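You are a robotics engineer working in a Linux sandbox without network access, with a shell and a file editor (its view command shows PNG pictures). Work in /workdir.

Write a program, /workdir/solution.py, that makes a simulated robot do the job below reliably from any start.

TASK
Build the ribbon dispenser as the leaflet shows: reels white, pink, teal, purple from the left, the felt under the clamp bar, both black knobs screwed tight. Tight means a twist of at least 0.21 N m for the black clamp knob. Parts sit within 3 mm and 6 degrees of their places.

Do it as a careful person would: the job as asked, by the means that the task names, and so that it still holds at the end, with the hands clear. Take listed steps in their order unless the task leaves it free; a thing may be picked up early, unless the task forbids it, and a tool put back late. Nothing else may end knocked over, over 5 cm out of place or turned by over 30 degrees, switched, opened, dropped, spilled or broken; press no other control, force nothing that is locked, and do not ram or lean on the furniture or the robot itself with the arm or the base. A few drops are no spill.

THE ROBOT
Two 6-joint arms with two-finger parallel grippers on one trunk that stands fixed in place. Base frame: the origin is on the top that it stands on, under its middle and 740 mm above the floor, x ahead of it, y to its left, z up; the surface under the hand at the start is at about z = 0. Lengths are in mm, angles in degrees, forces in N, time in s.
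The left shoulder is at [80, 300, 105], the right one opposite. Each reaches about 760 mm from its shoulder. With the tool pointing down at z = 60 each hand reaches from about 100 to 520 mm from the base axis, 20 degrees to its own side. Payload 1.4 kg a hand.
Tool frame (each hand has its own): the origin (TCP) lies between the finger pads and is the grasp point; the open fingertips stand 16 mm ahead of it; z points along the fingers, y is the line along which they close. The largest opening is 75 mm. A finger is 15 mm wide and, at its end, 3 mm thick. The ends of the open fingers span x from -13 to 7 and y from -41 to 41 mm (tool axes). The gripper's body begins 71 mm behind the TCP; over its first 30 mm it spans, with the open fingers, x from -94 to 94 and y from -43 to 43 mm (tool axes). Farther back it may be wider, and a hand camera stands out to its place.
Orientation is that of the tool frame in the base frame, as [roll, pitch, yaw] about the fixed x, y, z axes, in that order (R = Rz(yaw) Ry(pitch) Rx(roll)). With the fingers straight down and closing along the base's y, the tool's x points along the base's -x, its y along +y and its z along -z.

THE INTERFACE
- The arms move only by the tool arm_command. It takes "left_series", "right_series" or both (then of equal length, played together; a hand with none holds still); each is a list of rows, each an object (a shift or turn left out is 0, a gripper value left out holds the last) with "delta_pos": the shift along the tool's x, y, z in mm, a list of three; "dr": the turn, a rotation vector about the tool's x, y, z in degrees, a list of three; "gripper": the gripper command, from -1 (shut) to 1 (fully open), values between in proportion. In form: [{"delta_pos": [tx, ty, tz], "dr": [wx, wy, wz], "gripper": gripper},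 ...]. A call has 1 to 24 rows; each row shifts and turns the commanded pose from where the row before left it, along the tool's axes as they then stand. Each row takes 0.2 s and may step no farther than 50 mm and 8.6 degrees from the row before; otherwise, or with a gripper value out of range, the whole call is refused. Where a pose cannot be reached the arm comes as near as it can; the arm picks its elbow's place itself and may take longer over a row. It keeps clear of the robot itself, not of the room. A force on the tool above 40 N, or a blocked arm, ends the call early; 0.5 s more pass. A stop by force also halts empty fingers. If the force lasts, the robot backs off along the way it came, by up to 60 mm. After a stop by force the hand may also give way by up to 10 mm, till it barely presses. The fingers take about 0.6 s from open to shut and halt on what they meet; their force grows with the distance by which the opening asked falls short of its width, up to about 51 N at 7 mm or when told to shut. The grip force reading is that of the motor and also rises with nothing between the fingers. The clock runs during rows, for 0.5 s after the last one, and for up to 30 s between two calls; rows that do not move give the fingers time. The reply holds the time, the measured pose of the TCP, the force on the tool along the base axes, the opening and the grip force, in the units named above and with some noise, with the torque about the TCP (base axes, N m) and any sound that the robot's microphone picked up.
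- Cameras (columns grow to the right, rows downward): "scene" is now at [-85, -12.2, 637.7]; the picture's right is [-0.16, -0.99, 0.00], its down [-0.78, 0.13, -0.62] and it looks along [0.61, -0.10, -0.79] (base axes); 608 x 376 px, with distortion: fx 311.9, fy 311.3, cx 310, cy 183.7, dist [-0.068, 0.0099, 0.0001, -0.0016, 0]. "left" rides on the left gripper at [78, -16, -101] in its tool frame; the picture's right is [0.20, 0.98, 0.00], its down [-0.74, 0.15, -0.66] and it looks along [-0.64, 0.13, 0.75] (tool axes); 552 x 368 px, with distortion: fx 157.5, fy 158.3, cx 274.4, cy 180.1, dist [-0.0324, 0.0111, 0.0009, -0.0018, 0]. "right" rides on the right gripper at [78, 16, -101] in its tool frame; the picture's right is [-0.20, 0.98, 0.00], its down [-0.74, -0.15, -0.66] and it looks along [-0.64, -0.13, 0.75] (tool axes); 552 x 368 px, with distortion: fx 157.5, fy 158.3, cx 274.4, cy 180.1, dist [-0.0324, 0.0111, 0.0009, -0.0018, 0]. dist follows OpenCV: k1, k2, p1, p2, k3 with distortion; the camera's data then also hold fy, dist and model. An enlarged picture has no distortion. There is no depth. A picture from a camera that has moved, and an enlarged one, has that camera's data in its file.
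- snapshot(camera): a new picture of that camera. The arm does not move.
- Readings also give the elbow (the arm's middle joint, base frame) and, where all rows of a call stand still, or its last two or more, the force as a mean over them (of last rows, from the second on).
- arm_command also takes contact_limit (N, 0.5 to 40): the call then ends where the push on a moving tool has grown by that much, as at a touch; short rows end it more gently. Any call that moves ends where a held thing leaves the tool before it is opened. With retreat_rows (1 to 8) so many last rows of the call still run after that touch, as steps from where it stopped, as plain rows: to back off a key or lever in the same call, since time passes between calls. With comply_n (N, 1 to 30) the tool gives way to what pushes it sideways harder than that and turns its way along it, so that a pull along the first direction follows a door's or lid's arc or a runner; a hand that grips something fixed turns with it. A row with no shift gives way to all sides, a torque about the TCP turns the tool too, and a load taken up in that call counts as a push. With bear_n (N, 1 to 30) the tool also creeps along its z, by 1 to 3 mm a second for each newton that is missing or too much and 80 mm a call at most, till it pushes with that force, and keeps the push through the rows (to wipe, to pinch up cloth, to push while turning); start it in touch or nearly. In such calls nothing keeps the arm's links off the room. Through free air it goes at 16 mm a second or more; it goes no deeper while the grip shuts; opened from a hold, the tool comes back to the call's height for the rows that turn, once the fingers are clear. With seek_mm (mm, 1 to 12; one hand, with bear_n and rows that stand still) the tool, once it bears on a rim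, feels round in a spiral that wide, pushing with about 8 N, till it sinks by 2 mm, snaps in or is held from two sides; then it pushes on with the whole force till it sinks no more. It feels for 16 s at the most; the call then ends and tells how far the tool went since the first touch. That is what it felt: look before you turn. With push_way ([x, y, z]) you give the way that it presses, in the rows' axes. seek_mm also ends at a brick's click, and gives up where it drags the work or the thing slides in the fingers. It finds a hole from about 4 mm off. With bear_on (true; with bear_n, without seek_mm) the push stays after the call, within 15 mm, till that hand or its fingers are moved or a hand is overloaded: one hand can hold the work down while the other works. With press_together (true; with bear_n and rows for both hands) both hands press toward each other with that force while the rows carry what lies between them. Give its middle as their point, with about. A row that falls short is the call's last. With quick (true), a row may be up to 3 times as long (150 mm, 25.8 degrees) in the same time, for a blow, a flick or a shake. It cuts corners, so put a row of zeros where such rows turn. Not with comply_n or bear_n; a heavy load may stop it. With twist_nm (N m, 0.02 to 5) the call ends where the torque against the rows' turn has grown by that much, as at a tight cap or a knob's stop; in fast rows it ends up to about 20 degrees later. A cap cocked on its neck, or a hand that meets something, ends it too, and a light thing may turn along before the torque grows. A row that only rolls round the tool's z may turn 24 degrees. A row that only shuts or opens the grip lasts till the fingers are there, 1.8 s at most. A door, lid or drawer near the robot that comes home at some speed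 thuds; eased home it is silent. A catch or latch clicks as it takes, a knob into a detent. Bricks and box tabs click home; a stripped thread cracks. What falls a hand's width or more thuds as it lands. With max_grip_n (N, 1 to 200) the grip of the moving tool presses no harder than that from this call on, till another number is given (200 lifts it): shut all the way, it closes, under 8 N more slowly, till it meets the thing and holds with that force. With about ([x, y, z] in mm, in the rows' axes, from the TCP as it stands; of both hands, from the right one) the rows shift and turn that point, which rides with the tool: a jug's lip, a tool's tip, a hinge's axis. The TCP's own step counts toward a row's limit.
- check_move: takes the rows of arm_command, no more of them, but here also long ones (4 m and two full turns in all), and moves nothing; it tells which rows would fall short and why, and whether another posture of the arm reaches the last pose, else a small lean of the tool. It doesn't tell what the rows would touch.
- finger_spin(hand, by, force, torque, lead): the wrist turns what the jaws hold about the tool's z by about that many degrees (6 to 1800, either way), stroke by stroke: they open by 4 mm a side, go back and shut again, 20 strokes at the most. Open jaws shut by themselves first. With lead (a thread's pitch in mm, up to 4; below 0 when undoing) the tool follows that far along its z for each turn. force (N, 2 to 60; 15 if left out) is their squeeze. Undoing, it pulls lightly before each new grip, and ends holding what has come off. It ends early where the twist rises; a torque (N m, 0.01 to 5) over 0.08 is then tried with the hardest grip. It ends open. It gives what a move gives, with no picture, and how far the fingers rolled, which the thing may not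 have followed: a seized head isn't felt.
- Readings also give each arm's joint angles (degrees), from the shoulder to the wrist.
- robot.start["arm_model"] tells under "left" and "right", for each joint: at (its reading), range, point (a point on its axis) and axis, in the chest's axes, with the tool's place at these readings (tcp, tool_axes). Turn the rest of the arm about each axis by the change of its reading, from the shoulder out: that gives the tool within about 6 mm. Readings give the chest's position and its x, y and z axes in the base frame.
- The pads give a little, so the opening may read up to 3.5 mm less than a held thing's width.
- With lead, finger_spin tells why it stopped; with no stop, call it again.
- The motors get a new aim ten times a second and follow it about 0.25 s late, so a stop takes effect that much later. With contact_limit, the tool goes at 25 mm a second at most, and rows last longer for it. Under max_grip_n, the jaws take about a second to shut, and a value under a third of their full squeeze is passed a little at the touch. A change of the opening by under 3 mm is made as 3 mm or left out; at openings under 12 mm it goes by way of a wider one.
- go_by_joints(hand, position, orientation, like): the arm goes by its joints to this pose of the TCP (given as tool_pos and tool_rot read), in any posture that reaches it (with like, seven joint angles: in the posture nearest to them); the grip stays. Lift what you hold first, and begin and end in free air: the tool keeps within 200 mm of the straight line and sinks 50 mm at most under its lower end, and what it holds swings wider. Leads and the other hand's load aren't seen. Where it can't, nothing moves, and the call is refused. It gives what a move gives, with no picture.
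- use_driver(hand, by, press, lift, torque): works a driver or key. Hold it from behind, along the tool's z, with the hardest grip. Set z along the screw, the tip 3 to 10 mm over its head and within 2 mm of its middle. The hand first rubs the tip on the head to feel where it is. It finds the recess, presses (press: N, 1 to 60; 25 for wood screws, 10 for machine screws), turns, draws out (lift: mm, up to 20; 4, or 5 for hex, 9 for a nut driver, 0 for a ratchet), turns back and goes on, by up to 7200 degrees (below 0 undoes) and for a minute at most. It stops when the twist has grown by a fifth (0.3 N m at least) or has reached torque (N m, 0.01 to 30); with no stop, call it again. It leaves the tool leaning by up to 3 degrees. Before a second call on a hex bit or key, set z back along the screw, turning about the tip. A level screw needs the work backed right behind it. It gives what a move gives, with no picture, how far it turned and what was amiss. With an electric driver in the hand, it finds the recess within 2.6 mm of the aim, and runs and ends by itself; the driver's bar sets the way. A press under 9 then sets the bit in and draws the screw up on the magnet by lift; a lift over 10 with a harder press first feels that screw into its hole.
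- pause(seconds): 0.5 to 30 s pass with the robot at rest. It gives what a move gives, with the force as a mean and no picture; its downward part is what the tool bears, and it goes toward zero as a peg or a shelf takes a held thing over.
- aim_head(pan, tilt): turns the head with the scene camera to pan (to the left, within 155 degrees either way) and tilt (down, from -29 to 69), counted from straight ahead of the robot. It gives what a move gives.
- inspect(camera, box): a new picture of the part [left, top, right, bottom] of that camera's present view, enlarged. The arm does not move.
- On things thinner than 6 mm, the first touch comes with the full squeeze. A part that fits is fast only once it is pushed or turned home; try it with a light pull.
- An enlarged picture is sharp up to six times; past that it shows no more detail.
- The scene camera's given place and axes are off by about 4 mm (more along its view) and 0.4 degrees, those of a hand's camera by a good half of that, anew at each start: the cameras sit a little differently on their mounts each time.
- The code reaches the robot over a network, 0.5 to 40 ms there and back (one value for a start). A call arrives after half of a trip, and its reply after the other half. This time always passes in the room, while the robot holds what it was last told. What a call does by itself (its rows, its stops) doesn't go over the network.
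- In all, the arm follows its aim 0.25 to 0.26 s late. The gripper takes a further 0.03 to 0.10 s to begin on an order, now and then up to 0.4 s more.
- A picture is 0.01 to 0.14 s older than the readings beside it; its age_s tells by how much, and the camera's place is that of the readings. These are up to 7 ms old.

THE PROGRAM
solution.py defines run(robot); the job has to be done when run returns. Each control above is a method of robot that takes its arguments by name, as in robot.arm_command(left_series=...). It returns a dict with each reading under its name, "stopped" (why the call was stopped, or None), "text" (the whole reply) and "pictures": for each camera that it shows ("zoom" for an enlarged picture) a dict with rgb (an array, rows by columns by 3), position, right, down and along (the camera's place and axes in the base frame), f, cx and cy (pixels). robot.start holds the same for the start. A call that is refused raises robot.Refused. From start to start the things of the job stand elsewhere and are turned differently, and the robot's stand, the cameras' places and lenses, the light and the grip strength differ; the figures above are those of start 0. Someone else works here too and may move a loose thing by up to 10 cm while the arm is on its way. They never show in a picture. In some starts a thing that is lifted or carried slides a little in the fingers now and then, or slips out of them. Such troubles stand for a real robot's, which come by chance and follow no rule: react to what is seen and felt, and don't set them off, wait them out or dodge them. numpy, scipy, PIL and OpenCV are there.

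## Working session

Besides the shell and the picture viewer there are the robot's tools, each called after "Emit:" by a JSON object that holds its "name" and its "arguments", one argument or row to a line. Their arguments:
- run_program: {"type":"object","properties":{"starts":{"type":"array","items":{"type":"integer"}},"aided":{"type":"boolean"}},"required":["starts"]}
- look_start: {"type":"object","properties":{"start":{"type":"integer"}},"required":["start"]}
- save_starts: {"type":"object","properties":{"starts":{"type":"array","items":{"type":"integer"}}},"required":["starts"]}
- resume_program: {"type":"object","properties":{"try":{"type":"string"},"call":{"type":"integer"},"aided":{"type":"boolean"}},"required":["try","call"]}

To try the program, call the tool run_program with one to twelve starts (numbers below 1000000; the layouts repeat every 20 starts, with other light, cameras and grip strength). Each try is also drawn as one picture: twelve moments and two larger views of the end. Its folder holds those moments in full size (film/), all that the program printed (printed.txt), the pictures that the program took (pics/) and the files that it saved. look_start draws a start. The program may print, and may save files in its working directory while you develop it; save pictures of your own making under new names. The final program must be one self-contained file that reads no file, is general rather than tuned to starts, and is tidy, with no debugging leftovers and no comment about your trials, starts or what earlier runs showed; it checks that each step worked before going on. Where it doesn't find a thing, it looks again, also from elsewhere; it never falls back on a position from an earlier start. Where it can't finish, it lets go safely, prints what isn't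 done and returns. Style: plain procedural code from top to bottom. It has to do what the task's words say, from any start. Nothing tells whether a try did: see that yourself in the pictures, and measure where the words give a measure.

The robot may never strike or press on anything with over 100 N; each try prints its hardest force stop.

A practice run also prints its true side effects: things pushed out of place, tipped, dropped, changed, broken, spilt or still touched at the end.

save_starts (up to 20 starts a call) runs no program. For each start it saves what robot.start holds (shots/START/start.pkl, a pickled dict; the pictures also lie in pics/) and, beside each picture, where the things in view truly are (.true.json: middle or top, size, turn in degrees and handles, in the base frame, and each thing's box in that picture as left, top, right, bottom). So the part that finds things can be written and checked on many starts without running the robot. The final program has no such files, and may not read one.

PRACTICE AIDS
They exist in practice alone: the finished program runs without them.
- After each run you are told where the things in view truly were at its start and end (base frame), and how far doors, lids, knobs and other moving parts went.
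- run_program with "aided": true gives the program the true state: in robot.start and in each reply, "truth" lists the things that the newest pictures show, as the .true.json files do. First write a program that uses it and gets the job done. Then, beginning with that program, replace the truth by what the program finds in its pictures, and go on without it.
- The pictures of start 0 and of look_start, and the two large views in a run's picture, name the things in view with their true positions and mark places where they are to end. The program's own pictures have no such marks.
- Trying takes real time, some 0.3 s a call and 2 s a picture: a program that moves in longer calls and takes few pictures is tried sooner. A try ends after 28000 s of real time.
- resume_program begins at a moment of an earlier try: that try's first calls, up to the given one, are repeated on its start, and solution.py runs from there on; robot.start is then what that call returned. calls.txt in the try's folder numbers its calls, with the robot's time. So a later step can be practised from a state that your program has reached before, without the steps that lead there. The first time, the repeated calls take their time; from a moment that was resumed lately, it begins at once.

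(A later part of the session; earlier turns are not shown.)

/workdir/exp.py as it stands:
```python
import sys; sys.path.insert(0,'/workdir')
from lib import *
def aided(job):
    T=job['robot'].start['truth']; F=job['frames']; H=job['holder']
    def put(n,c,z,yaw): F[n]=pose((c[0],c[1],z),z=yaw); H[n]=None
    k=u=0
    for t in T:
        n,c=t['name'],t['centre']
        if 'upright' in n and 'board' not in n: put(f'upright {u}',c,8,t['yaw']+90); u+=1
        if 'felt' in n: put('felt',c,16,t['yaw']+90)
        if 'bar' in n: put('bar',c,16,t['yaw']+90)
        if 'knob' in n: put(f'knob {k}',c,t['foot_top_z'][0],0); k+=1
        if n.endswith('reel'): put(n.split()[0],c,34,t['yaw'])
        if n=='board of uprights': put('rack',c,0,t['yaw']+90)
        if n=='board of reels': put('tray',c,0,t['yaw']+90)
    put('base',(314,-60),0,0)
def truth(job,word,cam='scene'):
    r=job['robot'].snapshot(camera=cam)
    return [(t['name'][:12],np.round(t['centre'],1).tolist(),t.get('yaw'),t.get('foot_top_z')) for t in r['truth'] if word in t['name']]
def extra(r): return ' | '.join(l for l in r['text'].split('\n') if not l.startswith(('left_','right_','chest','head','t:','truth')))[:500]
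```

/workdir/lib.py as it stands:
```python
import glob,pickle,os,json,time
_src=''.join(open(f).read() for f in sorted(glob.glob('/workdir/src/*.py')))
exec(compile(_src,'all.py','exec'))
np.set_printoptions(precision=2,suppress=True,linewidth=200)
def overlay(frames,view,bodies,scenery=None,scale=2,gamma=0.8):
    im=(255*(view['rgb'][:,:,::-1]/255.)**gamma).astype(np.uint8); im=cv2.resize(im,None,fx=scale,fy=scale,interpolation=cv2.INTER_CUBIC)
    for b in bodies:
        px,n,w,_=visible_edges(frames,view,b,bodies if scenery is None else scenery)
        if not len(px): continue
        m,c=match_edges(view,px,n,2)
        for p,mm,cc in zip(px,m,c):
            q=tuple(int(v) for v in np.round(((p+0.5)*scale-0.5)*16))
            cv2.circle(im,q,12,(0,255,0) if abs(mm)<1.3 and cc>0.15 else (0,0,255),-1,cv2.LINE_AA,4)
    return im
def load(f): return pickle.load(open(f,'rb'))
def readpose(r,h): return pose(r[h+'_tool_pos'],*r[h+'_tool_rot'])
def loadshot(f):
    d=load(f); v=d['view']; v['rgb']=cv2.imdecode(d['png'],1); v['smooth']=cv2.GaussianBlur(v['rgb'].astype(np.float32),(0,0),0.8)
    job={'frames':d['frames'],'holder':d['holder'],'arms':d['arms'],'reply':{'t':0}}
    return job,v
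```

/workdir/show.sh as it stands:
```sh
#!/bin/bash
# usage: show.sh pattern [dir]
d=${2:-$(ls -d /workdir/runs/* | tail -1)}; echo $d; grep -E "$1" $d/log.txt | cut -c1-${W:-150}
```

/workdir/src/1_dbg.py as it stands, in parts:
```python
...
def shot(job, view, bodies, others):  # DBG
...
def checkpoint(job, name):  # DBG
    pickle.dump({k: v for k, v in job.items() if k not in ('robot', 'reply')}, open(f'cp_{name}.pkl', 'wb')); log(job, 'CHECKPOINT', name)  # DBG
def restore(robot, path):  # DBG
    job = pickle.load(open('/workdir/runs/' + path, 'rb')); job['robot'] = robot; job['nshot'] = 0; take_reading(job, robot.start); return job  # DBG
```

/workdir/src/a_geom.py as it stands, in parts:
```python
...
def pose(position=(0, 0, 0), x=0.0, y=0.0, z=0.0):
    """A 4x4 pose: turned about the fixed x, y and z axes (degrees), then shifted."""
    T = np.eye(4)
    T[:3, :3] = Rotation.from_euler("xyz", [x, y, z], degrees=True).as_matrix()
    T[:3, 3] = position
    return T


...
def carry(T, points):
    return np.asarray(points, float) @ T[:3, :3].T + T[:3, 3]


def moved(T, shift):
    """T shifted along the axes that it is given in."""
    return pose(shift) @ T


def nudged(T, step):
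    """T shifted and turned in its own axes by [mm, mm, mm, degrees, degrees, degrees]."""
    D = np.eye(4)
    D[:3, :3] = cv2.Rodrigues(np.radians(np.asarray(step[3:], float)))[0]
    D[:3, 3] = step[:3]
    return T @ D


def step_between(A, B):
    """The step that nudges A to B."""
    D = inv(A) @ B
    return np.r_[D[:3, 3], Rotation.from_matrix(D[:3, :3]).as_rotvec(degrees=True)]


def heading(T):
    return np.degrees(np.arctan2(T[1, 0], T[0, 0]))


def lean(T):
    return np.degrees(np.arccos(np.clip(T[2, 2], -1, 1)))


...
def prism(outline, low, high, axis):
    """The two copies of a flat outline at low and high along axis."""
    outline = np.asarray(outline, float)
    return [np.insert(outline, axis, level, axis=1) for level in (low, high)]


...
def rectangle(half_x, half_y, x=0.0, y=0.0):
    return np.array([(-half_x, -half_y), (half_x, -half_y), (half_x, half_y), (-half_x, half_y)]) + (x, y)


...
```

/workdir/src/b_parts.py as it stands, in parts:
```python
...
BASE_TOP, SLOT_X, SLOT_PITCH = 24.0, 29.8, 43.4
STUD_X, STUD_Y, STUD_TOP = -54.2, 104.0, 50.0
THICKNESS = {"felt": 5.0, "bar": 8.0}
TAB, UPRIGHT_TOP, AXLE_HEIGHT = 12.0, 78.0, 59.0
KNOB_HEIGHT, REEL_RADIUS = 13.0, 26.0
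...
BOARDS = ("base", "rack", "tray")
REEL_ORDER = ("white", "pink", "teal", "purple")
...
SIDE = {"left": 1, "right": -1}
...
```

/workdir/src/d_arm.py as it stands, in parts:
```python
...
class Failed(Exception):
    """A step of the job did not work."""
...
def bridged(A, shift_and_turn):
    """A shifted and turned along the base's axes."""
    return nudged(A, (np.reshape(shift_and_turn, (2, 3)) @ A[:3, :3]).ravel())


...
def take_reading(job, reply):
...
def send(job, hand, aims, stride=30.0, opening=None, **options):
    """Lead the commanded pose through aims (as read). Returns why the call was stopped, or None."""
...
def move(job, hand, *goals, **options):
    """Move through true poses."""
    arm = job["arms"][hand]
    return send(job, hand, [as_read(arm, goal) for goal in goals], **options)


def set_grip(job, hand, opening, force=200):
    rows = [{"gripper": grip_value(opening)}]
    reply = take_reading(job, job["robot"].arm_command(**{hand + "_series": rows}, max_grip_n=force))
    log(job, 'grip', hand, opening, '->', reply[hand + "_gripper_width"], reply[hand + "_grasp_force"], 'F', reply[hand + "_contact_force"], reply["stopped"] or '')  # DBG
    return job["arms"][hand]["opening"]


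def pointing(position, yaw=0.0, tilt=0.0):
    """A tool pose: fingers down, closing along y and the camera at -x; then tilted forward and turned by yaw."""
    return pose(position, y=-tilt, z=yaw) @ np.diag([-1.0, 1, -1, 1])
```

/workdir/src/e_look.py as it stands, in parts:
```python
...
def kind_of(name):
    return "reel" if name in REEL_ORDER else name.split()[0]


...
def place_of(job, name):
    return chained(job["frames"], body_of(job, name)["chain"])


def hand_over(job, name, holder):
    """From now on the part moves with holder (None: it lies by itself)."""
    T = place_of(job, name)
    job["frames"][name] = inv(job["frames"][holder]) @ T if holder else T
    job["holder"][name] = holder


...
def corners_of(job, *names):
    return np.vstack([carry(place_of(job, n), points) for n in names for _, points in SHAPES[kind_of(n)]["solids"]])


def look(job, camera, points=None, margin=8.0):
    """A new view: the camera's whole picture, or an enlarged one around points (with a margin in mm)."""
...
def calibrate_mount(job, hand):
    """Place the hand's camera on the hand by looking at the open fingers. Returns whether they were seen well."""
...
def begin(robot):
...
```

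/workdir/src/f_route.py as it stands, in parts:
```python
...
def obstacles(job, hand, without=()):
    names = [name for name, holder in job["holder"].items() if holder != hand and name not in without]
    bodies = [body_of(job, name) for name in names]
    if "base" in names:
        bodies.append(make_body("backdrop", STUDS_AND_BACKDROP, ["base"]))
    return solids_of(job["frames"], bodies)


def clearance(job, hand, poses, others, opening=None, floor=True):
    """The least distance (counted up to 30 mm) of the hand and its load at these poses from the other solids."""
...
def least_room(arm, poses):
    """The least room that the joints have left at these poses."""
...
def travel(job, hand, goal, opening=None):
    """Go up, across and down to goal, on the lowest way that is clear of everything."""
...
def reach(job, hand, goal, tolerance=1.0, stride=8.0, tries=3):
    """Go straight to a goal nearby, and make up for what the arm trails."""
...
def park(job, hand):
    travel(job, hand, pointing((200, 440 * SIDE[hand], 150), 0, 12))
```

```bash
cd /workdir; W=600 ./show.sh " T |grip|SPIN"
```

```text
/workdir/runs/016_start0
  86.6 T [('black clamp ', [260.0, -164.0, 49.0], -171.0, [43.0, 56.0]), ('black clamp ', [408.0, -225.0, 15.0], -130.0, [8.0, 21.0])]
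  93.6 SPIN fingers rolled: 100.0 | strokes: 2
  93.6 T [('black clamp ', [260.0, -164.0, 49.0], 89.0, [43.0, 56.0]), ('black clamp ', [408.0, -225.0, 15.0], -130.0, [8.0, 21.0])] [-0.03  1.14 16.78] 110.20726150957526
 166.2 SPIN fingers rolled: 3.0 | strokes: 3
 166.2 T [('black clamp ', [260.0, -164.0, 49.0], 89.0, [43.0, 56.0]), ('black clamp ', [408.0, -225.0, 15.0], -130.0, [8.0, 21.0])] [ 0.53 -1.56  8.91] 84.96242037986623
 175.2 grip right 0 -> 26.6 23.3 F [0.6, -0.5, 1.2] 
 175.2 T [('black clamp ', [260.0, -164.0, 49.0], 89.0, [43.0, 56.0]), ('black clamp ', [408.0, -225.0, 15.0], -130.0, [8.0, 21.0])] [ 0.42  0.16 24.52] -99.51212380581235
 178.8 T [('black clamp ', [260.0, -164.0, 49.0], 16.0, [42.0, 55.0]), ('black clamp ', [408.0, -225.0, 15.0], -130.0, [8.0, 21.0])] [-0.27 -0.69 23.45] -173.7851015438004 [-0.02, 0.02, 0.09] right joints allow a turn about the tool's z of: [100.0, -150.0]
 181.6 T [('black clamp ', [260.0, -164.0, 49.0], -59.0, [42.0, 55.0]), ('black clamp ', [408.0, -225.0, 15.0], -130.0, [8.0, 21.0])] [-0.29 -0.21 23.31] 111.18825165281072 [-0.06, -0.14, 0.08] right joints allow a turn about the tool's z of: [20.0, -220.0]
 182.6 grip right 40 -> 39.5 0.1 F [1.5, -0.5, 1.2] 
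 191.0 grip right 0 -> 27.0 23.8 F [-0.2, 1.1, 0.0] 
 191.0 T [('black clamp ', [260.0, -164.0, 49.0], -59.0, [42.0, 55.0]), ('black clamp ', [408.0, -225.0, 15.0], -130.0, [8.0, 21.0])] [ 0.32  0.43 23.8 ] -99.81126264092701
 194.5 T [('black clamp ', [260.0, -164.0, 49.0], -133.0, [42.0, 55.0]), ('black clamp ', [408.0, -225.0, 15.0], -130.0, [8.0, 21.0])] [-1.26  0.58 22.39] -174.0890079040134 [0.01, -0.03, 0.08] right joints allow a turn about the tool's z of: [100.0, -150.0]
 197.3 T [('black clamp ', [260.0, -164.0, 48.0], 152.0, [42.0, 55.0]), ('black clamp ', [408.0, -225.0, 15.0], -130.0, [8.0, 21.0])] [-0.44  1.22 22.39] 110.88461561516026 [-0.12, 0.09, 0.11] right joints allow a turn about the tool's z of: [20.0, -220.0]
 198.3 grip right 40 -> 39.9 0.1 F [0.9, 0.3, 1.7] 
 206.8 grip right 0 -> 25.5 21.9 F [-1.0, -0.5, -0.2] 
 206.8 T [('black clamp ', [260.0, -164.0, 48.0], 150.0, [42.0, 55.0]), ('black clamp ', [408.0, -225.0, 15.0], -130.0, [8.0, 21.0])] [ 0.09  0.11 23.42] -99.56863534708266
 210.3 T [('black clamp ', [260.0, -164.0, 48.0], 76.0, [42.0, 55.0]), ('black clamp ', [408.0, -225.0, 15.0], -130.0, [8.0, 21.0])] [-0.68 -0.1  21.63] -173.94708177455377 [0.03, -0.18, -0.02] right joints allow a turn about the tool's z of: [100.0, -150.0]
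 213.1 T [('black clamp ', [260.0, -164.0, 48.0], 0.0, [41.0, 54.0]), ('black clamp ', [408.0, -225.0, 15.0], -130.0, [8.0, 21.0])] [-0.69  0.76 22.03] 111.02048217727827 [-0.1, -0.15, 0.08] right joints allow a turn about the tool's z of: [20.0, -220.0]
 214.1 grip right 40 -> 40.3 0.1 F [1.5, 1.9, 0.7] 
```

```bash
cd /workdir; tail -1 runs/016_start0/calls.txt; cat > solution.py <<'E'
import sys; sys.path.insert(0,'/workdir')
from exp import *
def run(robot):
    job=restore(robot,'015_start0/cp_onstud.pkl'); F=job['frames']; h='right'; arm=job['arms'][h]
    name='knob 0'; seat=pose((STUD_X,-STUD_Y,37)); job['holder'][name]='base'; F[name]=moved(seat,(0,0,4.3))
    arm['aim']=arm['read']
    def at(yaw,z): return F['base']@seat@pointing((0,0,z),yaw)
    def roll(by,step,**kw):
        n=int(np.ceil(abs(by)/step)); r=take_reading(job,robot.arm_command(right_series=[{'dr':[0,0,by/n]}]*n,**kw))
        arm['aim']=arm['read'] if r['stopped'] else nudged(arm['aim'],np.array([0,0,0,0,0,by]))
        return r
    roll(-150,15)
    for k in range(12):
        fit(job,[look(job,h,carry(F['base']@seat,[(x,y,0) for x in (-40,70) for y in (-40,70)]))],['base',name,'bar'],{h:FINE,name:(.1,.1,1,.1,.1,.1)},[(h,['base',name])])
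        up=F[name][2,3]-37
        reach(job,h,at(90,up+20.5))
        set_grip(job,h,0,30); checkpoint(job,f's{k}')
        r=roll(180,12,twist_nm=0.12)
        log(job,'T',k,round(up,2),truth(job,'knob',h)[0], gap(F['base']@seat,F[h])[:3], round(heading(F[h])),r['right_moment'],r['stopped'],extra(r))
        if r['stopped'] and up<1: break
        y=heading(F[h]); set_grip(job,h,40)
        roll(-((-90-y)%360 if r['stopped'] else 180),15)
    for k in range(14):
        r=roll(3,3)
        log(job,'T',truth(job,'knob',h)[0],truth(job,'base'),step_between(arm['aim'],arm['read']),round(heading(F[h]),1),r['right_moment'],r['stopped'],extra(r))
E
```

```text
132 214.1 s arm_command
```

Emit:
{"name": "resume_program", "arguments": {
  "try": "016_start0",
  "call": 132,
  "aided": true
}}

```text
start 0: the program ran to its end; ended at 334 s after 114 calls; force stops 0; side effects: trim nut0 is still touched; picture: runs/017_start0/film.png
truly, at the start (base frame, mm): wooden upright middle [385.0, 336.0, 47.0], turned -90.0 degrees; wooden upright middle [385.0, 290.0, 47.0], turned -90.0 degrees; wooden upright middle [386.0, 244.0, 47.0], turned -90.0 degrees; wooden upright middle [386.0, 198.0, 47.0], turned -90.0 degrees; wooden upright middle [386.0, 152.0, 47.0], turned -90.0 degrees; white lace reel middle [383.0, -320.0, 34.0], turned 2.0 degrees; pink ribbon reel middle [287.0, -414.0, 34.0], turned 2.0 degrees; teal ribbon reel middle [387.0, -410.0, 34.0], turned 2.0 degrees; purple ribbon reel middle [283.0, -324.0, 34.0], turned 2.0 degrees; green felt strip middle [241.0, 244.0, 19.0], turned -90.0 degrees; silver clamp bar middle [296.0, 244.0, 20.0], turned -90.0 degrees; black clamp knob middle [314.0, -262.0, 15.0], turned -170.0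 degrees; black clamp knob middle [408.0, -225.0, 15.0], turned -130.0 degrees; board of uprights middle [331.0, 244.0, 8.0], turned -90.0 degrees; board of reels middle [334.0, -342.0, 7.0], turned -88.0 degrees; small pink lace top middle [602.0, 277.0, 31.0], its own corners (two of the hem, then the upper outer ends) [[618.0, 350.0, 10.0], [666.0, 185.0, 2.0], [597.0, 252.0, 1.0], [583.0, 273.0, 1.0]], the middle of its top edge [662.0, 247.0, 2.0], 15% lying open
truly, at the end (base frame, mm): wooden upright middle [385.0, 336.0, 47.0], turned -90.0 degrees; wooden upright middle [385.0, 290.0, 47.0], turned -90.0 degrees; wooden upright middle [386.0, 244.0, 47.0], turned -90.0 degrees; wooden upright middle [386.0, 198.0, 47.0], turned -90.0 degrees; wooden upright middle [386.0, 152.0, 47.0], turned -90.0 degrees; white lace reel middle [383.0, -320.0, 34.0], turned 2.0 degrees; pink ribbon reel middle [287.0, -414.0, 34.0], turned 2.0 degrees; teal ribbon reel middle [387.0, -410.0, 34.0], turned 2.0 degrees; purple ribbon reel middle [283.0, -324.0, 34.0], turned 2.0 degrees; green felt strip middle [260.0, -60.0, 26.0], turned -90.0 degrees; silver clamp bar middle [259.0, -60.0, 33.0], turned -90.0 degrees; black clamp knob middle [259.0, -164.0, 43.0], turned 165.0 degrees; black clamp knob middle [408.0, -225.0, 15.0], turned -130.0 degrees; dispenser base middle [314.0, -60.0, 25.0], turned -90.0 degrees; board of reels middle [334.0, -342.0, 7.0], turned -88.0 degrees; board of uprights middle [331.0, 244.0, 8.0], turned -90.0 degrees
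```

```bash
cd /workdir; W=330 ./show.sh " T " | sed 's/right joints allow a turn about the tool.s z of//; s/black clamp//; s/dispenser ba//'
```

```text
/workdir/runs/017_start0
 225.5 T 0 4.3 (' ', [260.0, -164.0, 47.0], -179.0, [41.0, 54.0]) [-0.63  1.23 24.29] 91 [-0.06, -0.08, 0.12] None : [0.0, -240.0]
 236.5 T 1 3.91 (' ', [260.0, -164.0, 47.0], 1.0, [40.0, 53.0]) [-0.99  0.67 24.41] 91 [-0.1, -0.19, 0.06] None : [0.0, -250.0]
 247.5 T 2 3.46 (' ', [260.0, -164.0, 46.0], -178.0, [40.0, 53.0]) [-1.38  2.09 23.67] 91 [-0.09, -0.06, 0.13] None : [0.0, -250.0]
 257.0 T 3 2.92 (' ', [260.0, -164.0, 46.0], 3.0, [39.0, 52.0]) [-0.47 -0.19 23.36] 91 [-0.11, -0.33, 0.06] None : [0.0, -240.0]
 268.4 T 4 2.43 (' ', [260.0, -164.0, 45.0], -176.0, [39.0, 52.0]) [-0.82  0.21 23.06] 91 [-0.14, 0.11, 0.1] None : [0.0, -250.0]
 279.5 T 5 2.04 (' ', [260.0, -164.0, 45.0], 6.0, [38.0, 51.0]) [-0.71  1.02 22.91] 91 [0.04, -0.3, 0.1] None : [0.0, -250.0]
 290.7 T 6 1.59 (' ', [260.0, -164.0, 44.0], -173.0, [38.0, 51.0]) [-0.67  0.23 21.48] 91 [-0.12, -0.13, 0.1] None : [0.0, -250.0]
 301.2 T 7 1.05 (' ', [259.0, -164.0, 44.0], 9.0, [37.0, 50.0]) [-0.78 -0.18 21.5 ] 91 [-0.22, 0.22, 0.08] None : [0.0, -250.0]
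 313.9 T 8 0.48 (' ', [259.0, -164.0, 43.0], -158.0, [37.0, 50.0]) [-0.62 -0.21 20.26] 91 [0.07, -0.12, 0.09] None : [0.0, -250.0]
 321.2 T 9 -0.09 (' ', [259.0, -164.0, 43.0], -169.0, [37.0, 50.0]) [ 0.39 -0.63 20.16] -101 [0.09, -0.22, -0.08] stopped in row 3 (right hand): the torque grew by the amount asked; the commanded pose is now the measured one : [170.0, -80.0] | stopped in row 3 (right hand
 322.0 T (' ', [259.0, -164.0, 43.0], -170.0, [37.0, 50.0]) [('', [314.0, -60.0, 25.0], -90.0, [0.0, 50.0])] [ 0.38  0.34  0.08 -0.07  0.24 -1.91] -102.3 [0.14, -0.02, 0.17] None : [170.0, -80.0]
 322.9 T (' ', [259.0, -164.0, 43.0], -172.0, [37.0, 50.0]) [('', [314.0, -60.0, 25.0], -90.0, [0.0, 50.0])] [ 0.35  0.12  0.19  0.08  0.01 -2.5 ] -104.7 [-0.05, 0.2, 0.15] None : [160.0, -80.0]
 323.7 T (' ', [259.0, -164.0, 43.0], -175.0, [37.0, 50.0]) [('', [314.0, -60.0, 25.0], -90.0, [0.0, 50.0])] [ 0.45  0.08  0.19  0.24 -0.01 -2.8 ] -107.4 [0.01, 0.16, 0.22] None : [160.0, -90.0]
 324.6 T (' ', [259.0, -164.0, 43.0], -177.0, [37.0, 50.0]) [('', [314.0, -60.0, 25.0], -90.0, [0.0, 50.0])] [ 0.58  0.12  0.38  0.31  0.07 -3.  ] -110.2 [0.05, 0.19, 0.22] None : [160.0, -90.0]
 325.4 T (' ', [259.0, -164.0, 43.0], -180.0, [37.0, 50.0]) [('', [314.0, -60.0, 25.0], -90.0, [0.0, 50.0])] [ 0.55 -0.    0.48  0.29  0.26 -3.21] -113.0 [0.09, 0.17, 0.26] None : [150.0, -90.0]
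 326.2 T (' ', [259.0, -164.0, 43.0], 178.0, [37.0, 50.0]) [('', [314.0, -60.0, 25.0], -90.0, [0.0, 50.0])] [ 0.51  0.1   0.48  0.37  0.13 -3.5 ] -115.7 [-0.08, -0.01, 0.33] None : [150.0, -90.0]
 327.1 T (' ', [259.0, -164.0, 43.0], 175.0, [37.0, 50.0]) [('', [314.0, -60.0, 25.0], -90.0, [0.0, 50.0])] [ 0.73 -0.15  0.68  0.26  0.41 -3.61] -118.6 [0.05, 0.15, 0.39] None : [150.0, -100.0]
 327.9 T (' ', [259.0, -164.0, 43.0], 173.0, [37.0, 50.0]) [('', [314.0, -60.0, 25.0], -90.0, [0.0, 50.0])] [ 1.18 -0.02  0.56  0.44  0.46 -4.11] -121.1 [0.05, 0.19, 0.41] None : [150.0, -100.0]
 328.9 T (' ', [259.0, -164.0, 43.0], 171.0, [37.0, 50.0]) [('', [314.0, -60.0, 25.0], -90.0, [0.0, 50.0])] [ 1.34 -0.55  0.67  0.23  0.53 -4.21] -124.0 [0.2, 0.08, 0.59] None : [140.0, -100.0]
 329.8 T (' ', [259.0, -164.0, 43.0], 169.0, [37.0, 50.0]) [('', [314.0, -60.0, 25.0], -90.0, [0.0, 50.0])] [ 1.23 -0.56  0.67  0.32  0.59 -4.61] -126.6 [0.1, 0.07, 0.52] None : [140.0, -110.0]
 330.6 T (' ', [259.0, -164.0, 43.0], 167.0, [37.0, 50.0]) [('', [314.0, -60.0, 25.0], -90.0, [0.0, 50.0])] [ 1.4  -0.54  0.56  0.41  0.43 -5.01] -129.2 [0.19, 0.16, 0.56] None : [140.0, -110.0]
 331.5 T (' ', [259.0, -164.0, 43.0], 166.0, [37.0, 50.0]) [('', [314.0, -60.0, 25.0], -90.0, [0.0, 50.0])] [ 1.45 -0.82  0.76  0.6   0.38 -5.11] -132.1 [0.16, 0.21, 0.59] None : [130.0, -110.0]
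 333.1 T (' ', [259.0, -164.0, 43.0], 165.0, [37.0, 50.0]) [('', [314.0, -60.0, 25.0], -90.0, [0.0, 50.0])] [ 1.77 -0.84  0.85  0.43  0.44 -4.71] -135.5 [0.0, 0.1, 0.51] None : [130.0, -120.0]
 333.9 T (' ', [259.0, -164.0, 43.0], 165.0, [37.0, 50.0]) [('', [314.0, -60.0, 25.0], -90.0, [0.0, 50.0])] [ 2.2  -1.05  0.73  0.45  0.39 -4.31] -138.9 [0.1, 0.11, 0.46] None : [130.0, -120.0]
```

```bash
cd /workdir; tail -1 runs/017_start0/calls.txt; cat > solution.py <<'E'
import sys; sys.path.insert(0,'/workdir')
from exp import *
def run(robot):
    job=restore(robot,'017_start0/cp_s9.pkl'); F=job['frames']; h='right'; arm=job['arms'][h]
    name='knob 0'; seat=pose((STUD_X,-STUD_Y,37))
    arm['aim']=arm['read']
    def at(yaw,z): return F['base']@seat@pointing((0,0,z),yaw)
    def roll(by,step,**kw):
        n=int(np.ceil(abs(by)/step)); r=take_reading(job,robot.arm_command(right_series=[{'dr':[0,0,by/n]}]*n,**kw))
        arm['aim']=arm['read'] if r['stopped'] else nudged(arm['aim'],np.array([0,0,0,0,0,by]))
        return r
    set_grip(job,h,40)
    log(job,'T',truth(job,'knob',h)[0])
    reach(job,h,at(75,19))
    set_grip(job,h,0,200)
    for k in range(24):
        r=roll(3,3)
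        log(job,'T',truth(job,'knob',h)[0][2],[t[2] for t in truth(job,'base')],step_between(arm['aim'],arm['read'])[[0,1,5]],round(heading(F[h]),1),r['right_moment'][2],r['right_contact_force'],arm['opening'],r['stopped'],extra(r))
    set_grip(job,h,40)
    log(job,'T',truth(job,'knob',h)[0])
E
```

```text
246 334.0 s snapshot
```

Emit:
{"name": "resume_program", "arguments": {
  "try": "017_start0",
  "call": 246,
  "aided": true
}}

```text
start 0: the program ran to its end; ended at 361 s after 80 calls; force stops 0; side effects: none; picture: runs/018_start0/film.png
truly, at the start (base frame, mm): wooden upright middle [385.0, 336.0, 47.0], turned -90.0 degrees; wooden upright middle [385.0, 290.0, 47.0], turned -90.0 degrees; wooden upright middle [386.0, 244.0, 47.0], turned -90.0 degrees; wooden upright middle [386.0, 198.0, 47.0], turned -90.0 degrees; wooden upright middle [386.0, 152.0, 47.0], turned -90.0 degrees; white lace reel middle [383.0, -320.0, 34.0], turned 2.0 degrees; pink ribbon reel middle [287.0, -414.0, 34.0], turned 2.0 degrees; teal ribbon reel middle [387.0, -410.0, 34.0], turned 2.0 degrees; purple ribbon reel middle [283.0, -324.0, 34.0], turned 2.0 degrees; green felt strip middle [241.0, 244.0, 19.0], turned -90.0 degrees; silver clamp bar middle [296.0, 244.0, 20.0], turned -90.0 degrees; black clamp knob middle [314.0, -262.0, 15.0], turned -170.0 degrees; black clamp knob middle [408.0, -225.0, 15.0], turned -130.0 degrees; board of uprights middle [331.0, 244.0, 8.0], turned -90.0 degrees; board of reels middle [334.0, -342.0, 7.0], turned -88.0 degrees; small pink lace top middle [602.0, 277.0, 31.0], its own corners (two of the hem, then the upper outer ends) [[618.0, 350.0, 10.0], [666.0, 185.0, 2.0], [597.0, 252.0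, 1.0], [583.0, 273.0, 1.0]], the middle of its top edge [662.0, 247.0, 2.0], 15% lying open
truly, at the end (base frame, mm): wooden upright middle [385.0, 336.0, 47.0], turned -90.0 degrees; wooden upright middle [385.0, 290.0, 47.0], turned -90.0 degrees; wooden upright middle [386.0, 244.0, 47.0], turned -90.0 degrees; wooden upright middle [386.0, 198.0, 47.0], turned -90.0 degrees; wooden upright middle [386.0, 152.0, 47.0], turned -90.0 degrees; white lace reel middle [383.0, -320.0, 34.0], turned 2.0 degrees; pink ribbon reel middle [287.0, -414.0, 34.0], turned 2.0 degrees; teal ribbon reel middle [387.0, -410.0, 34.0], turned 2.0 degrees; purple ribbon reel middle [283.0, -324.0, 34.0], turned 2.0 degrees; green felt strip middle [260.0, -60.0, 26.0], turned -90.0 degrees; silver clamp bar middle [259.0, -60.0, 33.0], turned -90.0 degrees; black clamp knob middle [259.0, -164.0, 43.0], turned 149.0 degrees; dispenser base middle [314.0, -60.0, 25.0], turned -90.0 degrees; board of reels middle [334.0, -342.0, 7.0], turned -88.0 degrees; board of uprights middle [331.0, 244.0, 8.0], turned -90.0 degrees; dispenser leaflet middle [571.0, -64.0, 133.0], turned -92.0 degrees
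```

```bash
cd /workdir; W=330 ./show.sh " T " | sed 's/right joints allow a turn about the tool.s z of[^|]*//; s/black clamp//; s/dispenser ba//'
```

```text
/workdir/runs/018_start0
 335.4 T (' ', [259.0, -164.0, 43.0], 165.0, [37.0, 50.0])
 340.4 T 165.0 [-90.0] [-0.86 -0.95  0.96] -105.3 0.38 [-0.5, -2.4, 0.3] 27.0 None 
 341.2 T 165.0 [-90.0] [-0.93 -1.    0.25] -107.6 0.44 [-1.2, 0.7, 2.3] 27.0 None 
 342.0 T 165.0 [-90.0] [-0.69 -1.04  0.75] -111.1 0.35 [-0.8, -0.6, -0.7] 26.6 None 
 342.9 T 165.0 [-90.0] [-0.77 -0.78  1.06] -114.4 0.28 [-0.4, -1.4, -0.3] 26.2 None 
 343.7 T 165.0 [-90.0] [-1.2  -0.89  2.15] -118.5 0.16 [-0.7, -1.4, 0.8] 25.8 None 
 344.6 T 165.0 [-90.0] [-0.76 -0.74  2.25] -121.6 0.09 [0.0, -0.3, -0.3] 25.5 None 
 345.4 T 165.0 [-90.0] [-0.4  -1.03  2.65] -125.0 0.02 [-5.5, -3.6, 1.0] 25.1 None 
 346.3 T 165.0 [-90.0] [-0.63 -0.9   1.55] -126.9 0.33 [4.4, 0.4, -0.1] 25.1 None 
 347.2 T 165.0 [-90.0] [-0.82 -1.25 -0.05] -128.3 0.58 [5.3, 1.6, 1.2] 25.1 None 
 348.0 T 164.0 [-90.0] [-0.81 -1.26 -1.26] -130.1 0.63 [-0.3, -0.9, -0.5] 25.1 None 
 348.8 T 161.0 [-90.0] [-0.37 -1.26 -1.56] -132.8 0.8 [-3.9, -6.2, 0.3] 25.1 None 
 349.7 T 159.0 [-90.0] [ 0.2  -1.45 -1.86] -135.5 0.87 [-1.9, -4.8, 0.0] 25.1 None 
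 350.5 T 156.0 [-90.0] [-0.16 -1.44 -1.86] -138.5 0.71 [-1.2, -1.0, 0.5] 25.1 None 
 351.4 T 154.0 [-90.0] [-0.1  -1.58 -2.26] -141.1 0.81 [-0.5, -0.9, -0.8] 25.1 None 
 352.2 T 152.0 [-90.0] [-0.19 -1.58 -2.66] -143.7 0.84 [1.6, -0.1, -0.3] 25.1 None 
 353.0 T 150.0 [-90.0] [ 0.34 -1.76 -3.06] -146.3 1.05 [1.7, 4.2, -0.5] 25.1 None 
 353.9 T 150.0 [-90.0] [-0.2  -1.81 -2.86] -149.5 0.85 [-1.4, 0.2, 0.3] 25.8 None 
 354.8 T 149.0 [-90.0] [-0.15 -1.84 -2.07] -153.3 0.86 [-3.0, -4.0, -2.2] 26.2 None 
 355.6 T 149.0 [-90.0] [-0.69 -1.81 -1.77] -156.6 0.75 [1.1, -1.2, -0.6] 26.2 None 
 356.5 T 149.0 [-90.0] [-1.64 -1.78 -1.27] -160.1 0.62 [3.7, 1.6, 2.5] 26.6 None 
 357.3 T 149.0 [-90.0] [-1.86 -1.95 -0.67] -163.7 0.51 [2.8, 0.9, 1.4] 27.0 None 
 358.3 T 149.0 [-90.0] [-1.79 -2.11  0.03] -167.4 0.52 [-3.5, -4.9, -0.8] 27.0 None 
 359.1 T 149.0 [-90.0] [-2.82 -2.01  0.62] -171.0 0.39 [3.2, -0.6, 0.6] 26.6 None 
 359.9 T 149.0 [-90.0] [-2.17 -2.04  0.82] -174.2 0.2 [2.3, 0.7, 0.0] 26.6 None 
 361.0 T (' ', [259.0, -164.0, 43.0], 149.0, [37.0, 50.0])
```

```bash
cd /workdir; cat > src/g_handle.py <<'E'
# ---------------------------------------------------------------- picking and placing

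ROUGH, FINE = (6, 6, 6, 2.5, 2.5, 2.5), (2, 2, 2, 0.5, 0.5, 0.5)
LYING = (2, 2, 0.5, 0.5, 0.5, 1.0)
HALF_TURN = pose(z=180)


def tip_at(point, yaw, tilt):
    """The tool's pose with the middle of the fingertips' ends at point."""
    return pointing(point, yaw, tilt) @ pose((0, 0, -16))


def strip_handling(kind, tip, force, level):
    return {"hands": ("left", "right"), "width": 22, "force": force, "open": 42, "entry": STUD_TOP - level,
            "grips": [tip_at((0, 24, tip + 0.1 * tilt), -90, tilt) for tilt in (5, 15, 25, 35)],
            "alike": [np.eye(4), HALF_TURN], "probes": [(0, -STUD_Y, 0), (0, STUD_Y, 0)], "tolerance": (0.9, 0.9)}


HANDLING = {
    "felt": strip_handling("felt", -1.0, 15, BASE_TOP),
    "bar": strip_handling("bar", 1.0, 35, BASE_TOP + THICKNESS["felt"]),
    "knob": {"hands": ("right", "left"), "width": 26, "force": 35, "open": 44, "entry": STUD_TOP - CLAMP_TOP,
             "grips": [tip_at((0, 0, 3 + 0.1 * tilt), 0, tilt) for tilt in (5, 20, 35)],
             "alike": [pose(z=turn) for turn in range(0, 360, 20)], "probes": [(0, 0, 0)], "tolerance": (0.8, 0.8)},
    "upright": {"hands": ("left", "right"), "width": 11.5, "force": 200, "open": 28, "entry": TAB,
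                "grips": [pointing((14, 0, 62), 0, tilt) for tilt in (25, 32, 40, 48)], "alike": [np.eye(4), HALF_TURN],
                "probes": [(-30, 0, 0), (30, 0, 0)], "tolerance": (0.7, 0.6)},
    "reel": {"hands": ("right", "left"), "width": 29.5, "force": 30, "open": 46, "entry": 43.4,
             "grips": [tip_at((0, 0, 13), 0, tilt) for tilt in (25, 32, 40, 48)],
             "alike": [flip @ pose(y=turn) for flip in (np.eye(4), HALF_TURN) for turn in range(0, 360, 15)],
             "probes": [(-9, 0, -24), (9, 0, -24)], "tolerance": (1.5, 0.6)}}


def standing(job):
    return [name for name, holder in job["holder"].items() if holder not in SIDE]


def place_hand(job, hand):
    """Find the hand's true pose from all that its camera sees."""
    return fit(job, [look(job, hand)], standing(job), {hand: ROUGH}, [(hand, standing(job))])


def in_hand(job, name, scale=1.0):
    """How far a held part may have moved: mostly between the pads, and about the line along which they close."""
    closing = job["frames"][name][1, :3] ** 2
    return scale * np.r_[1.0 - 0.7 * closing, 0.3 + 0.9 * closing]


def plan_grip(job, name, seat):
    """The best hand, grip, and turns of the part onto its like (where it lies, and at its seat)."""
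    rule, lying, goal = HANDLING[kind_of(name)], place_of(job, name), job["frames"]["base"] @ seat
    seats = rule["alike"] if kind_of(name) == "knob" else [np.eye(4)]
    best = (-np.inf,)
    for rank, hand in enumerate(rule["hands"]):
        arm, things = job["arms"][hand], obstacles(job, hand, BOARDS + (name,))
        boards = obstacles(job, hand, [n for n in job["holder"] if n not in BOARDS])
        for order, grip in enumerate(rule["grips"]):
            cost = 1.5 * rank + 0.3 * order
            if -cost < best[0]:
                break
            rooms = [least_room(arm, [moved(goal @ turn @ grip, (0, 0, z)) for z in (0, rule["entry"] + 15)]) for turn in seats]
            facing = [(goal @ turn @ grip)[0, 0] for turn in seats]
            k = int(np.argmax(np.minimum(rooms, 8) - 0.1 * np.array(facing)))
            cost += 0.6 * max(0, 8 - rooms[k])
            for turn in rule["alike"]:
                T = lying @ turn @ grip
                away = np.linalg.norm(gap(T, goal @ seats[k] @ grip)[3:])
                merit = -cost - 0.005 * away
                if T[2, 2] > -0.5 or merit < best[0]:
                    continue
                merit -= 0.6 * max(0, 6 - least_room(arm, [T, moved(T, (0, 0, 45))]))
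                if merit > best[0]:
                    merit -= max(0, 8 - clearance(job, hand, [T, moved(T, (0, 0, 25))], things, rule["open"], False))
                    merit -= 2 * max(0, 1 - clearance(job, hand, [T], boards, rule["open"], kind_of(name) != "felt"))
                if merit > best[0]:
                    best = merit, hand, grip, turn, seats[k]
    log(job, 'PLAN', name, round(best[0], 1), *([best[1], 'tilt', round(180 - lean(best[2])), 'pick', step_between(pointing((0, 0, 0)), lying @ best[3] @ best[2])[3:], 'seat', round(heading(best[4]))] if len(best) > 1 else []))  # DBG
    if best[0] < -15:
        raise Failed(f"no way to take hold of {name}")
    return best[1:]


def clear_way(job, hand):
    """Send the other hand aside."""
    other = "left" if hand == "right" else "right"
    if SIDE[other] * job["frames"][other][1, 3] < 400:
        park(job, other)


def see_lying(job, hand, name):
    met = fit(job, [look(job, hand, corners_of(job, name), 15)], standing(job), {hand: FINE, name: LYING}, [(name, [name])])
    if met[name] < 0.5:
        raise Failed(f"{name} is not where it was")


def see_held(job, hand, name):
    width = job["arms"][hand]["opening"]
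    if abs(width - HANDLING[kind_of(name)]["width"]) > 4:
        raise Failed(f"{name} is not in the hand")
    met = fit(job, [look(job, hand, corners_of(job, name))], [name], {name: in_hand(job, name, 2.5)}, [(name, [name])])
    if met[name] < 0.45:
        raise Failed(f"{name} has slipped")


def take(job, hand, name, grip):
    rule, frames = HANDLING[kind_of(name)], job["frames"]
    clear_way(job, hand)
    travel(job, hand, moved(place_of(job, name) @ grip, (0, 0, 45)), rule["open"])
    place_hand(job, hand)
    for height in (22, 0):
        see_lying(job, hand, name)
        reach(job, hand, moved(place_of(job, name) @ grip, (0, 0, height)), 1.2, tries=2 if height else 3)
    see_lying(job, hand, name)
    if np.linalg.norm(gap(frames[hand], place_of(job, name) @ grip)[:3]) > 1.8:
        reach(job, hand, place_of(job, name) @ grip)
    log(job, 'GRIP', name, step_between(place_of(job, name) @ grip, frames[hand]))  # DBG
    set_grip(job, hand, 0, rule["force"])
    hand_over(job, name, hand)
    reach(job, hand, moved(frames[hand], (0, 0, 30)), tries=1)
    see_held(job, hand, name)
    log(job, 'HELD', name, step_between(inv(grip), frames[name]))  # DBG


def watch(job, hand, name, seat):
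    """Find the held part and the base in the same picture. A strip's far end is seen by the head."""
    goal, built = job["frames"]["base"] @ seat, ["base"] + [n for n in job["holder"] if job["holder"][n] == "base"]
    if name in THICKNESS:
        views = [look(job, hand, carry(goal, np.vstack(prism(rectangle(65, 60, 40, 60), 0, 40, 2)))),
                 look(job, "scene", carry(goal, np.vstack(prism(rectangle(22, 45, 8, -75), 0, 40, 2))))]
    else:
        x, y = seat[:2, 3]
        around = np.vstack(prism(rectangle(58, 50, 5, np.clip(y, -80, 80)), BASE_TOP, BASE_TOP + 1, 2))
        views = [look(job, hand, np.vstack([corners_of(job, name), carry(job["frames"]["base"], around)]))]
    met = fit(job, views, built + [name], {hand: FINE, name: in_hand(job, name)}, [(hand, built), (name, [name])])
    if met[name] < 0.5:
        see_held(job, hand, name)
    if met["base"] < 0.5:
        raise Failed("the base is not where it was")


def ease_in(job, hand, name, seat):
    """Line the held part up above the entry, and slide it on the rim till it goes in."""
    arm, frames, rule = job["arms"][hand], job["frames"], HANDLING[kind_of(name)]
    entry, push, wanted = rule["entry"], 0.0, 0.0
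    for _ in range(20):
        watch(job, hand, name, seat)
        miss = carry(inv(frames["base"] @ seat) @ place_of(job, name), rule["probes"]) - rule["probes"]
        height, lined_up = miss[:, 2].mean(), np.all(np.abs(miss[:, :2]) < rule["tolerance"])
        log(job, 'MISS', step_between(frames["base"] @ seat, place_of(job, name)), round(height - entry, 1), lined_up, round(push, 1))  # DBG
        if miss[:, 2].max() < entry - 3 and np.abs(miss[:, :2]).max() < 4:
            return height
        if miss[:, 2].min() > entry + 1:
            push, wanted = 0.0, entry - 3 if lined_up and height < entry + 7 else entry + 3.5
        else:
            push = max(0, push + height - wanted) if wanted else 0.0
            wanted = height - np.clip(10 - push, 0, 5)
        step = gap(frames[hand], moved(frames["base"] @ seat, (0, 0, wanted)) @ inv(frames[name]))
        send(job, hand, [bridged(arm["aim"], step)], 3)
    raise Failed(f"{name} does not go in")


def sink(job, hand, depth, most=10.0):
    """Go straight down by depth, or till the hand has fallen behind by `most`. Returns how far it went."""
    arm, top, asked = job["arms"][hand], job["frames"][hand][2, 3], 0.0
    while True:
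        went = top - job["frames"][hand][2, 3]
        if went >= depth or asked - went >= most - 1:
            log(job, 'SUNK', round(went, 1), 'of', round(depth, 1))  # DBG
            return went
        step = np.clip(min(depth - went, most - asked + went), 2, 8)
        send(job, hand, [moved(arm["aim"], (0, 0, -step))], 3)
        asked += step


def see_seated(job, hand, name, seat):
    """How far the part is from its seat: mm sideways, mm too high, and degrees of tilt."""
    frames, built = job["frames"], ["base"] + [n for n in job["holder"] if job["holder"][n] == "base"]
    near = carry(frames["base"] @ seat, [(-30, -30, -10), (30, 30, 30), (-30, 30, -10), (30, -30, 30)])
    view = look(job, hand, np.vstack([corners_of(job, name), near]), 20)
    met = fit(job, [view], built, {hand: FINE, name: (1, 1, 2.5, 0.7, 0.7, 0.7)}, [(hand, ["base"]), (name, [name])])
    miss = step_between(seat, frames[name])
    log(job, 'FINAL', name, miss, round(met[name], 2))  # DBG
    if met[name] < 0.5:
        raise Failed(f"{name} is not in its place")
    return np.linalg.norm(miss[:2]), miss[2], np.linalg.norm(miss[3:5])


def put_in(job, hand, name, seat, above):
    """Carry the held part to its seat, and let it go there. It is to come to rest so many mm above the seat."""
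    rule, frames = HANDLING[kind_of(name)], job["frames"]
    travel(job, hand, moved(frames["base"] @ seat, (0, 0, rule["entry"] + 14)) @ inv(frames[name]))
    see_held(job, hand, name)
    place_hand(job, hand)
    height = ease_in(job, hand, name, seat)
    sink(job, hand, height - above - {"upright": -1.5, "reel": 3.0}.get(kind_of(name), 1.0))
    set_grip(job, hand, rule["width"] + 9)
    frames[name], job["holder"][name] = moved(seat, (0, 0, above)), "base"
    reach(job, hand, moved(frames[hand], (0, 0, 42 if kind_of(name) == "upright" else 30)), tries=1)
    aside, high, tilt = see_seated(job, hand, name, seat)
    if aside > 2 or high > above + 1.8 or tilt > 4:
        raise Failed(f"{name} is not down in its place")


def mount(job, name, seat, above=0.0):
    hand, grip, turn, seat_turn = plan_grip(job, name, seat)
    job["frames"][name] = job["frames"][name] @ turn
    take(job, hand, name, grip)
    put_in(job, hand, name, seat @ seat_turn, above)
    checkpoint(job, name.replace(' ', ''))  # DBG


E
cat > src/h_screw.py <<'E'
# ---------------------------------------------------------------- screwing the knobs down

TIGHT_READING = 0.55    # N m as read: about 0.1 of it is the wrist's friction, the rest is twice the least twist asked


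def plan_strokes(job, name):
    """The hand that can turn the knob farthest in one stroke, the yaw at which a stroke begins, and its angle."""
    centre, best = place_of(job, name)[:3, 3], (0,)
    for hand, arm in job["arms"].items():
        things, free = obstacles(job, hand, [n for n in job["holder"] if n in (name, "felt", "bar")]), 0
        for yaw in range(-210, 211, 15):
            poses = [pointing(centre + (0, 0, z), yaw) for z in (21, 60)]
            outward = centre - arm["point"][0]
            fine = (abs(yaw - np.degrees(np.arctan2(outward[1], outward[0]))) < 130 and least_room(arm, poses) > 5
                    and clearance(job, hand, poses[:1], things, 40, False) > 8)
            free = free + 1 if fine else 0
            angle = min(180, (free - 1) // 2 * 30)
            merit = angle - 0.05 * np.linalg.norm(outward) + 0.01 * free
            if angle >= 60 and merit > best[0]:
                best = merit, hand, yaw - ((free - 1) * 15 - angle) / 2, angle
    log(job, 'STROKES', name, best)  # DBG
    if not best[0]:
        raise Failed(f"no hand can turn {name}")
    return best[1:]


def roll(job, hand, angle, pace, **options):
    """Turn the tool about its z. Returns the twist that it then exerts, and whether the torque stopped it."""
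    arm, count = job["arms"][hand], int(np.ceil(abs(angle) / pace))
    reply = take_reading(job, job["robot"].arm_command(**{hand + "_series": [{"dr": [0, 0, angle / count]}] * count}, **options))
    arm["aim"] = arm["read"] if reply["stopped"] or "out of reach" in reply["text"] else arm["aim"] @ pose(z=angle)
    log(job, 'roll', round(angle), reply[hand + "_moment"], reply[hand + "_contact_force"], arm["opening"], (reply["stopped"] or '')[:60])  # DBG
    return reply[hand + "_moment"][2], bool(reply["stopped"])


def screw_down(job, name, seat):
    """Turn the knob down stroke by stroke, till it is on the bar and bears the twist."""
    frames = job["frames"]
    hand, first, angle = plan_strokes(job, name)

    def above_knob(height):
        return pointing(carry(frames["base"] @ seat, (0, 0, frames[name][2, 3] - seat[2, 3] + height)), first)

    def turned():
        return (first - heading(frames[hand] @ pointing((0, 0, 0))) + 60) % 360 - 60

    clear_way(job, hand)
    travel(job, hand, above_knob(50), 42)
    place_hand(job, hand)
    reach(job, hand, above_knob(35), tries=1)
    for _ in range(int(3600 / angle)):
        aside, high, tilt = see_seated(job, hand, name, seat @ pose(z=heading(frames[name]) - heading(seat)))
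        if aside > 2.5 or high > 9:
            raise Failed(f"{name} is not on its stud")
        reach(job, hand, above_knob(20.5), 1.3)
        if set_grip(job, hand, 0, 200 if high < 1.2 else 30) < 20:
            raise Failed(f"the fingers missed {name}")
        if high > 4:
            send(job, hand, [moved(job["arms"][hand]["aim"], (0, 0, -3))])
        twist, held = roll(job, hand, angle, 12, twist_nm=0.2)
        firm = 0
        while held and firm < 2 and turned() < angle + 6:
            twist = roll(job, hand, 3, 3)[0]
            firm = firm + 1 if twist > TIGHT_READING else 0
            held = twist > 0.1 or high < 1.2
        set_grip(job, hand, 42)
        if firm == 2:
            reach(job, hand, moved(frames[hand], (0, 0, 30)), tries=1)
            if see_seated(job, hand, name, seat @ pose(z=heading(frames[name]) - heading(seat)))[1] > 1:
                raise Failed(f"{name} is jammed above the bar")
            log(job, 'TIGHT', name, twist)  # DBG
            checkpoint(job, name.replace(' ', '') + 'tight')  # DBG
            return
        roll(job, hand, -turned(), 16)
    raise Failed(f"{name} does not get tight")


E
python3 - <<'E'
s=open('/workdir/src/b_parts.py').read()
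s=s.replace('TAB, UPRIGHT_TOP','CLAMP_TOP = BASE_TOP + THICKNESS["felt"] + THICKNESS["bar"]\nTAB, UPRIGHT_TOP',1)
open('/workdir/src/b_parts.py','w').write(s)
s=open('/workdir/exp.py').read()
s=s.replace("T=job['robot'].start['truth']; F","T=job['robot'].snapshot(camera='scene')['truth']; F")
s=s.replace("    put('base',(314,-60),0,0)\n","        if n=='dispenser base': put('base',c,0,t['yaw']+90)\n    log(job,'AIDED',{n:F[n][:3,3].round().tolist() for n in H})\n")
open('/workdir/exp.py','w').write(s)
E
cat > solution.py <<'E'
import sys; sys.path.insert(0,'/workdir')
from exp import *
def run(robot):
    job=begin(robot); F=job['frames']
    for h,s in SIDE.items():
        p=F[h][:3,3]
        move(job,h,moved(F[h],(-20,0,145-p[2])),pointing((200,s*440,150),0,12))
        calibrate_mount(job,h)
    aided(job)
    v=look(job,'scene',corners_of(job,'base'))
    fit(job,[v],['base'],{'scene':[4,4,4,.4,.4,.4]},[('scene',['base'])])
    try:
        mount(job,'felt',pose((STUD_X,0,BASE_TOP)))
        mount(job,'bar',pose((STUD_X,0,BASE_TOP+5)))
        for k,y in enumerate((STUD_Y,-STUD_Y)):
            seat=pose((STUD_X,y,CLAMP_TOP))
            mount(job,f'knob {k}',seat,5.7); screw_down(job,f'knob {k}',seat)
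        for k in (4,3,2,1,0): mount(job,f'upright {k}',pose((SLOT_X,(2-k)*SLOT_PITCH,BASE_TOP-TAB)))
        for k,n in enumerate(REEL_ORDER): mount(job,n,pose((SLOT_X,(1.5-k)*SLOT_PITCH,BASE_TOP-TAB+AXLE_HEIGHT)))
        for h in SIDE: park(job,h)
    except Failed as e:
        log(job,'FAILED',e); print('FAILED',e)
        for c in ('scene','left','right'): shot(job,look(job,c),[],[])
E
```

```text
(no output)
```

Emit:
{"name": "run_program", "arguments": {
  "starts": [0],
  "aided": true
}}

```text
start 0: the program ran to its end; ended at 62 s after 71 calls; force stops 0; side effects: none; picture: runs/019_start0/film.png
truly, at the start (base frame, mm): wooden upright middle [385.0, 336.0, 47.0], turned -90.0 degrees; wooden upright middle [385.0, 290.0, 47.0], turned -90.0 degrees; wooden upright middle [386.0, 244.0, 47.0], turned -90.0 degrees; wooden upright middle [386.0, 198.0, 47.0], turned -90.0 degrees; wooden upright middle [386.0, 152.0, 47.0], turned -90.0 degrees; white lace reel middle [383.0, -320.0, 34.0], turned 2.0 degrees; pink ribbon reel middle [287.0, -414.0, 34.0], turned 2.0 degrees; teal ribbon reel middle [387.0, -410.0, 34.0], turned 2.0 degrees; purple ribbon reel middle [283.0, -324.0, 34.0], turned 2.0 degrees; green felt strip middle [241.0, 244.0, 19.0], turned -90.0 degrees; silver clamp bar middle [296.0, 244.0, 20.0], turned -90.0 degrees; black clamp knob middle [314.0, -262.0, 15.0], turned -170.0 degrees; black clamp knob middle [408.0, -225.0, 15.0], turned -130.0 degrees; board of uprights middle [331.0, 244.0, 8.0], turned -90.0 degrees; board of reels middle [334.0, -342.0, 7.0], turned -88.0 degrees; small pink lace top middle [602.0, 277.0, 31.0], its own corners (two of the hem, then the upper outer ends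) [[618.0, 350.0, 10.0], [666.0, 185.0, 2.0], [597.0, 252.0, 1.0], [583.0, 273.0, 1.0]], the middle of its top edge [662.0, 247.0, 2.0], 15% lying open
truly, at the end (base frame, mm): wooden upright middle [386.0, 244.0, 47.0], turned -90.0 degrees; wooden upright middle [386.0, 198.0, 47.0], turned -90.0 degrees; wooden upright middle [386.0, 152.0, 47.0], turned -90.0 degrees; white lace reel middle [383.0, -320.0, 34.0], turned 2.0 degrees; pink ribbon reel middle [287.0, -414.0, 34.0], turned 2.0 degrees; teal ribbon reel middle [387.0, -410.0, 34.0], turned 2.0 degrees; purple ribbon reel middle [283.0, -324.0, 34.0], turned 2.0 degrees; green felt strip middle [260.0, -60.0, 27.0], turned -90.0 degrees; silver clamp bar middle [259.0, -61.0, 40.0], turned -90.0 degrees; black clamp knob middle [314.0, -262.0, 15.0], turned -170.0 degrees; black clamp knob middle [408.0, -225.0, 15.0], turned -130.0 degrees; dispenser base middle [314.0, -60.0, 25.0], turned -90.0 degrees; board of reels middle [334.0, -342.0, 7.0], turned -88.0 degrees; board of uprights middle [331.0, 244.0, 8.0], turned -90.0 degrees; dispenser leaflet middle [571.0, -64.0, 133.0], turned -92.0 degrees; green shorts middle [596.0, -388.0, 37.0], its own corners (two of the hem, then the upper outer ends) [[558.0, -364.0, 1.0], [577.0, -450.0, 2.0], [627.0, -412.0, 2.0], [642.0, -363.0, 1.0]], the middle of its top edge [688.0, -382.0, 6.0], 24% lying open
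FAILED bar is not down in its place
```

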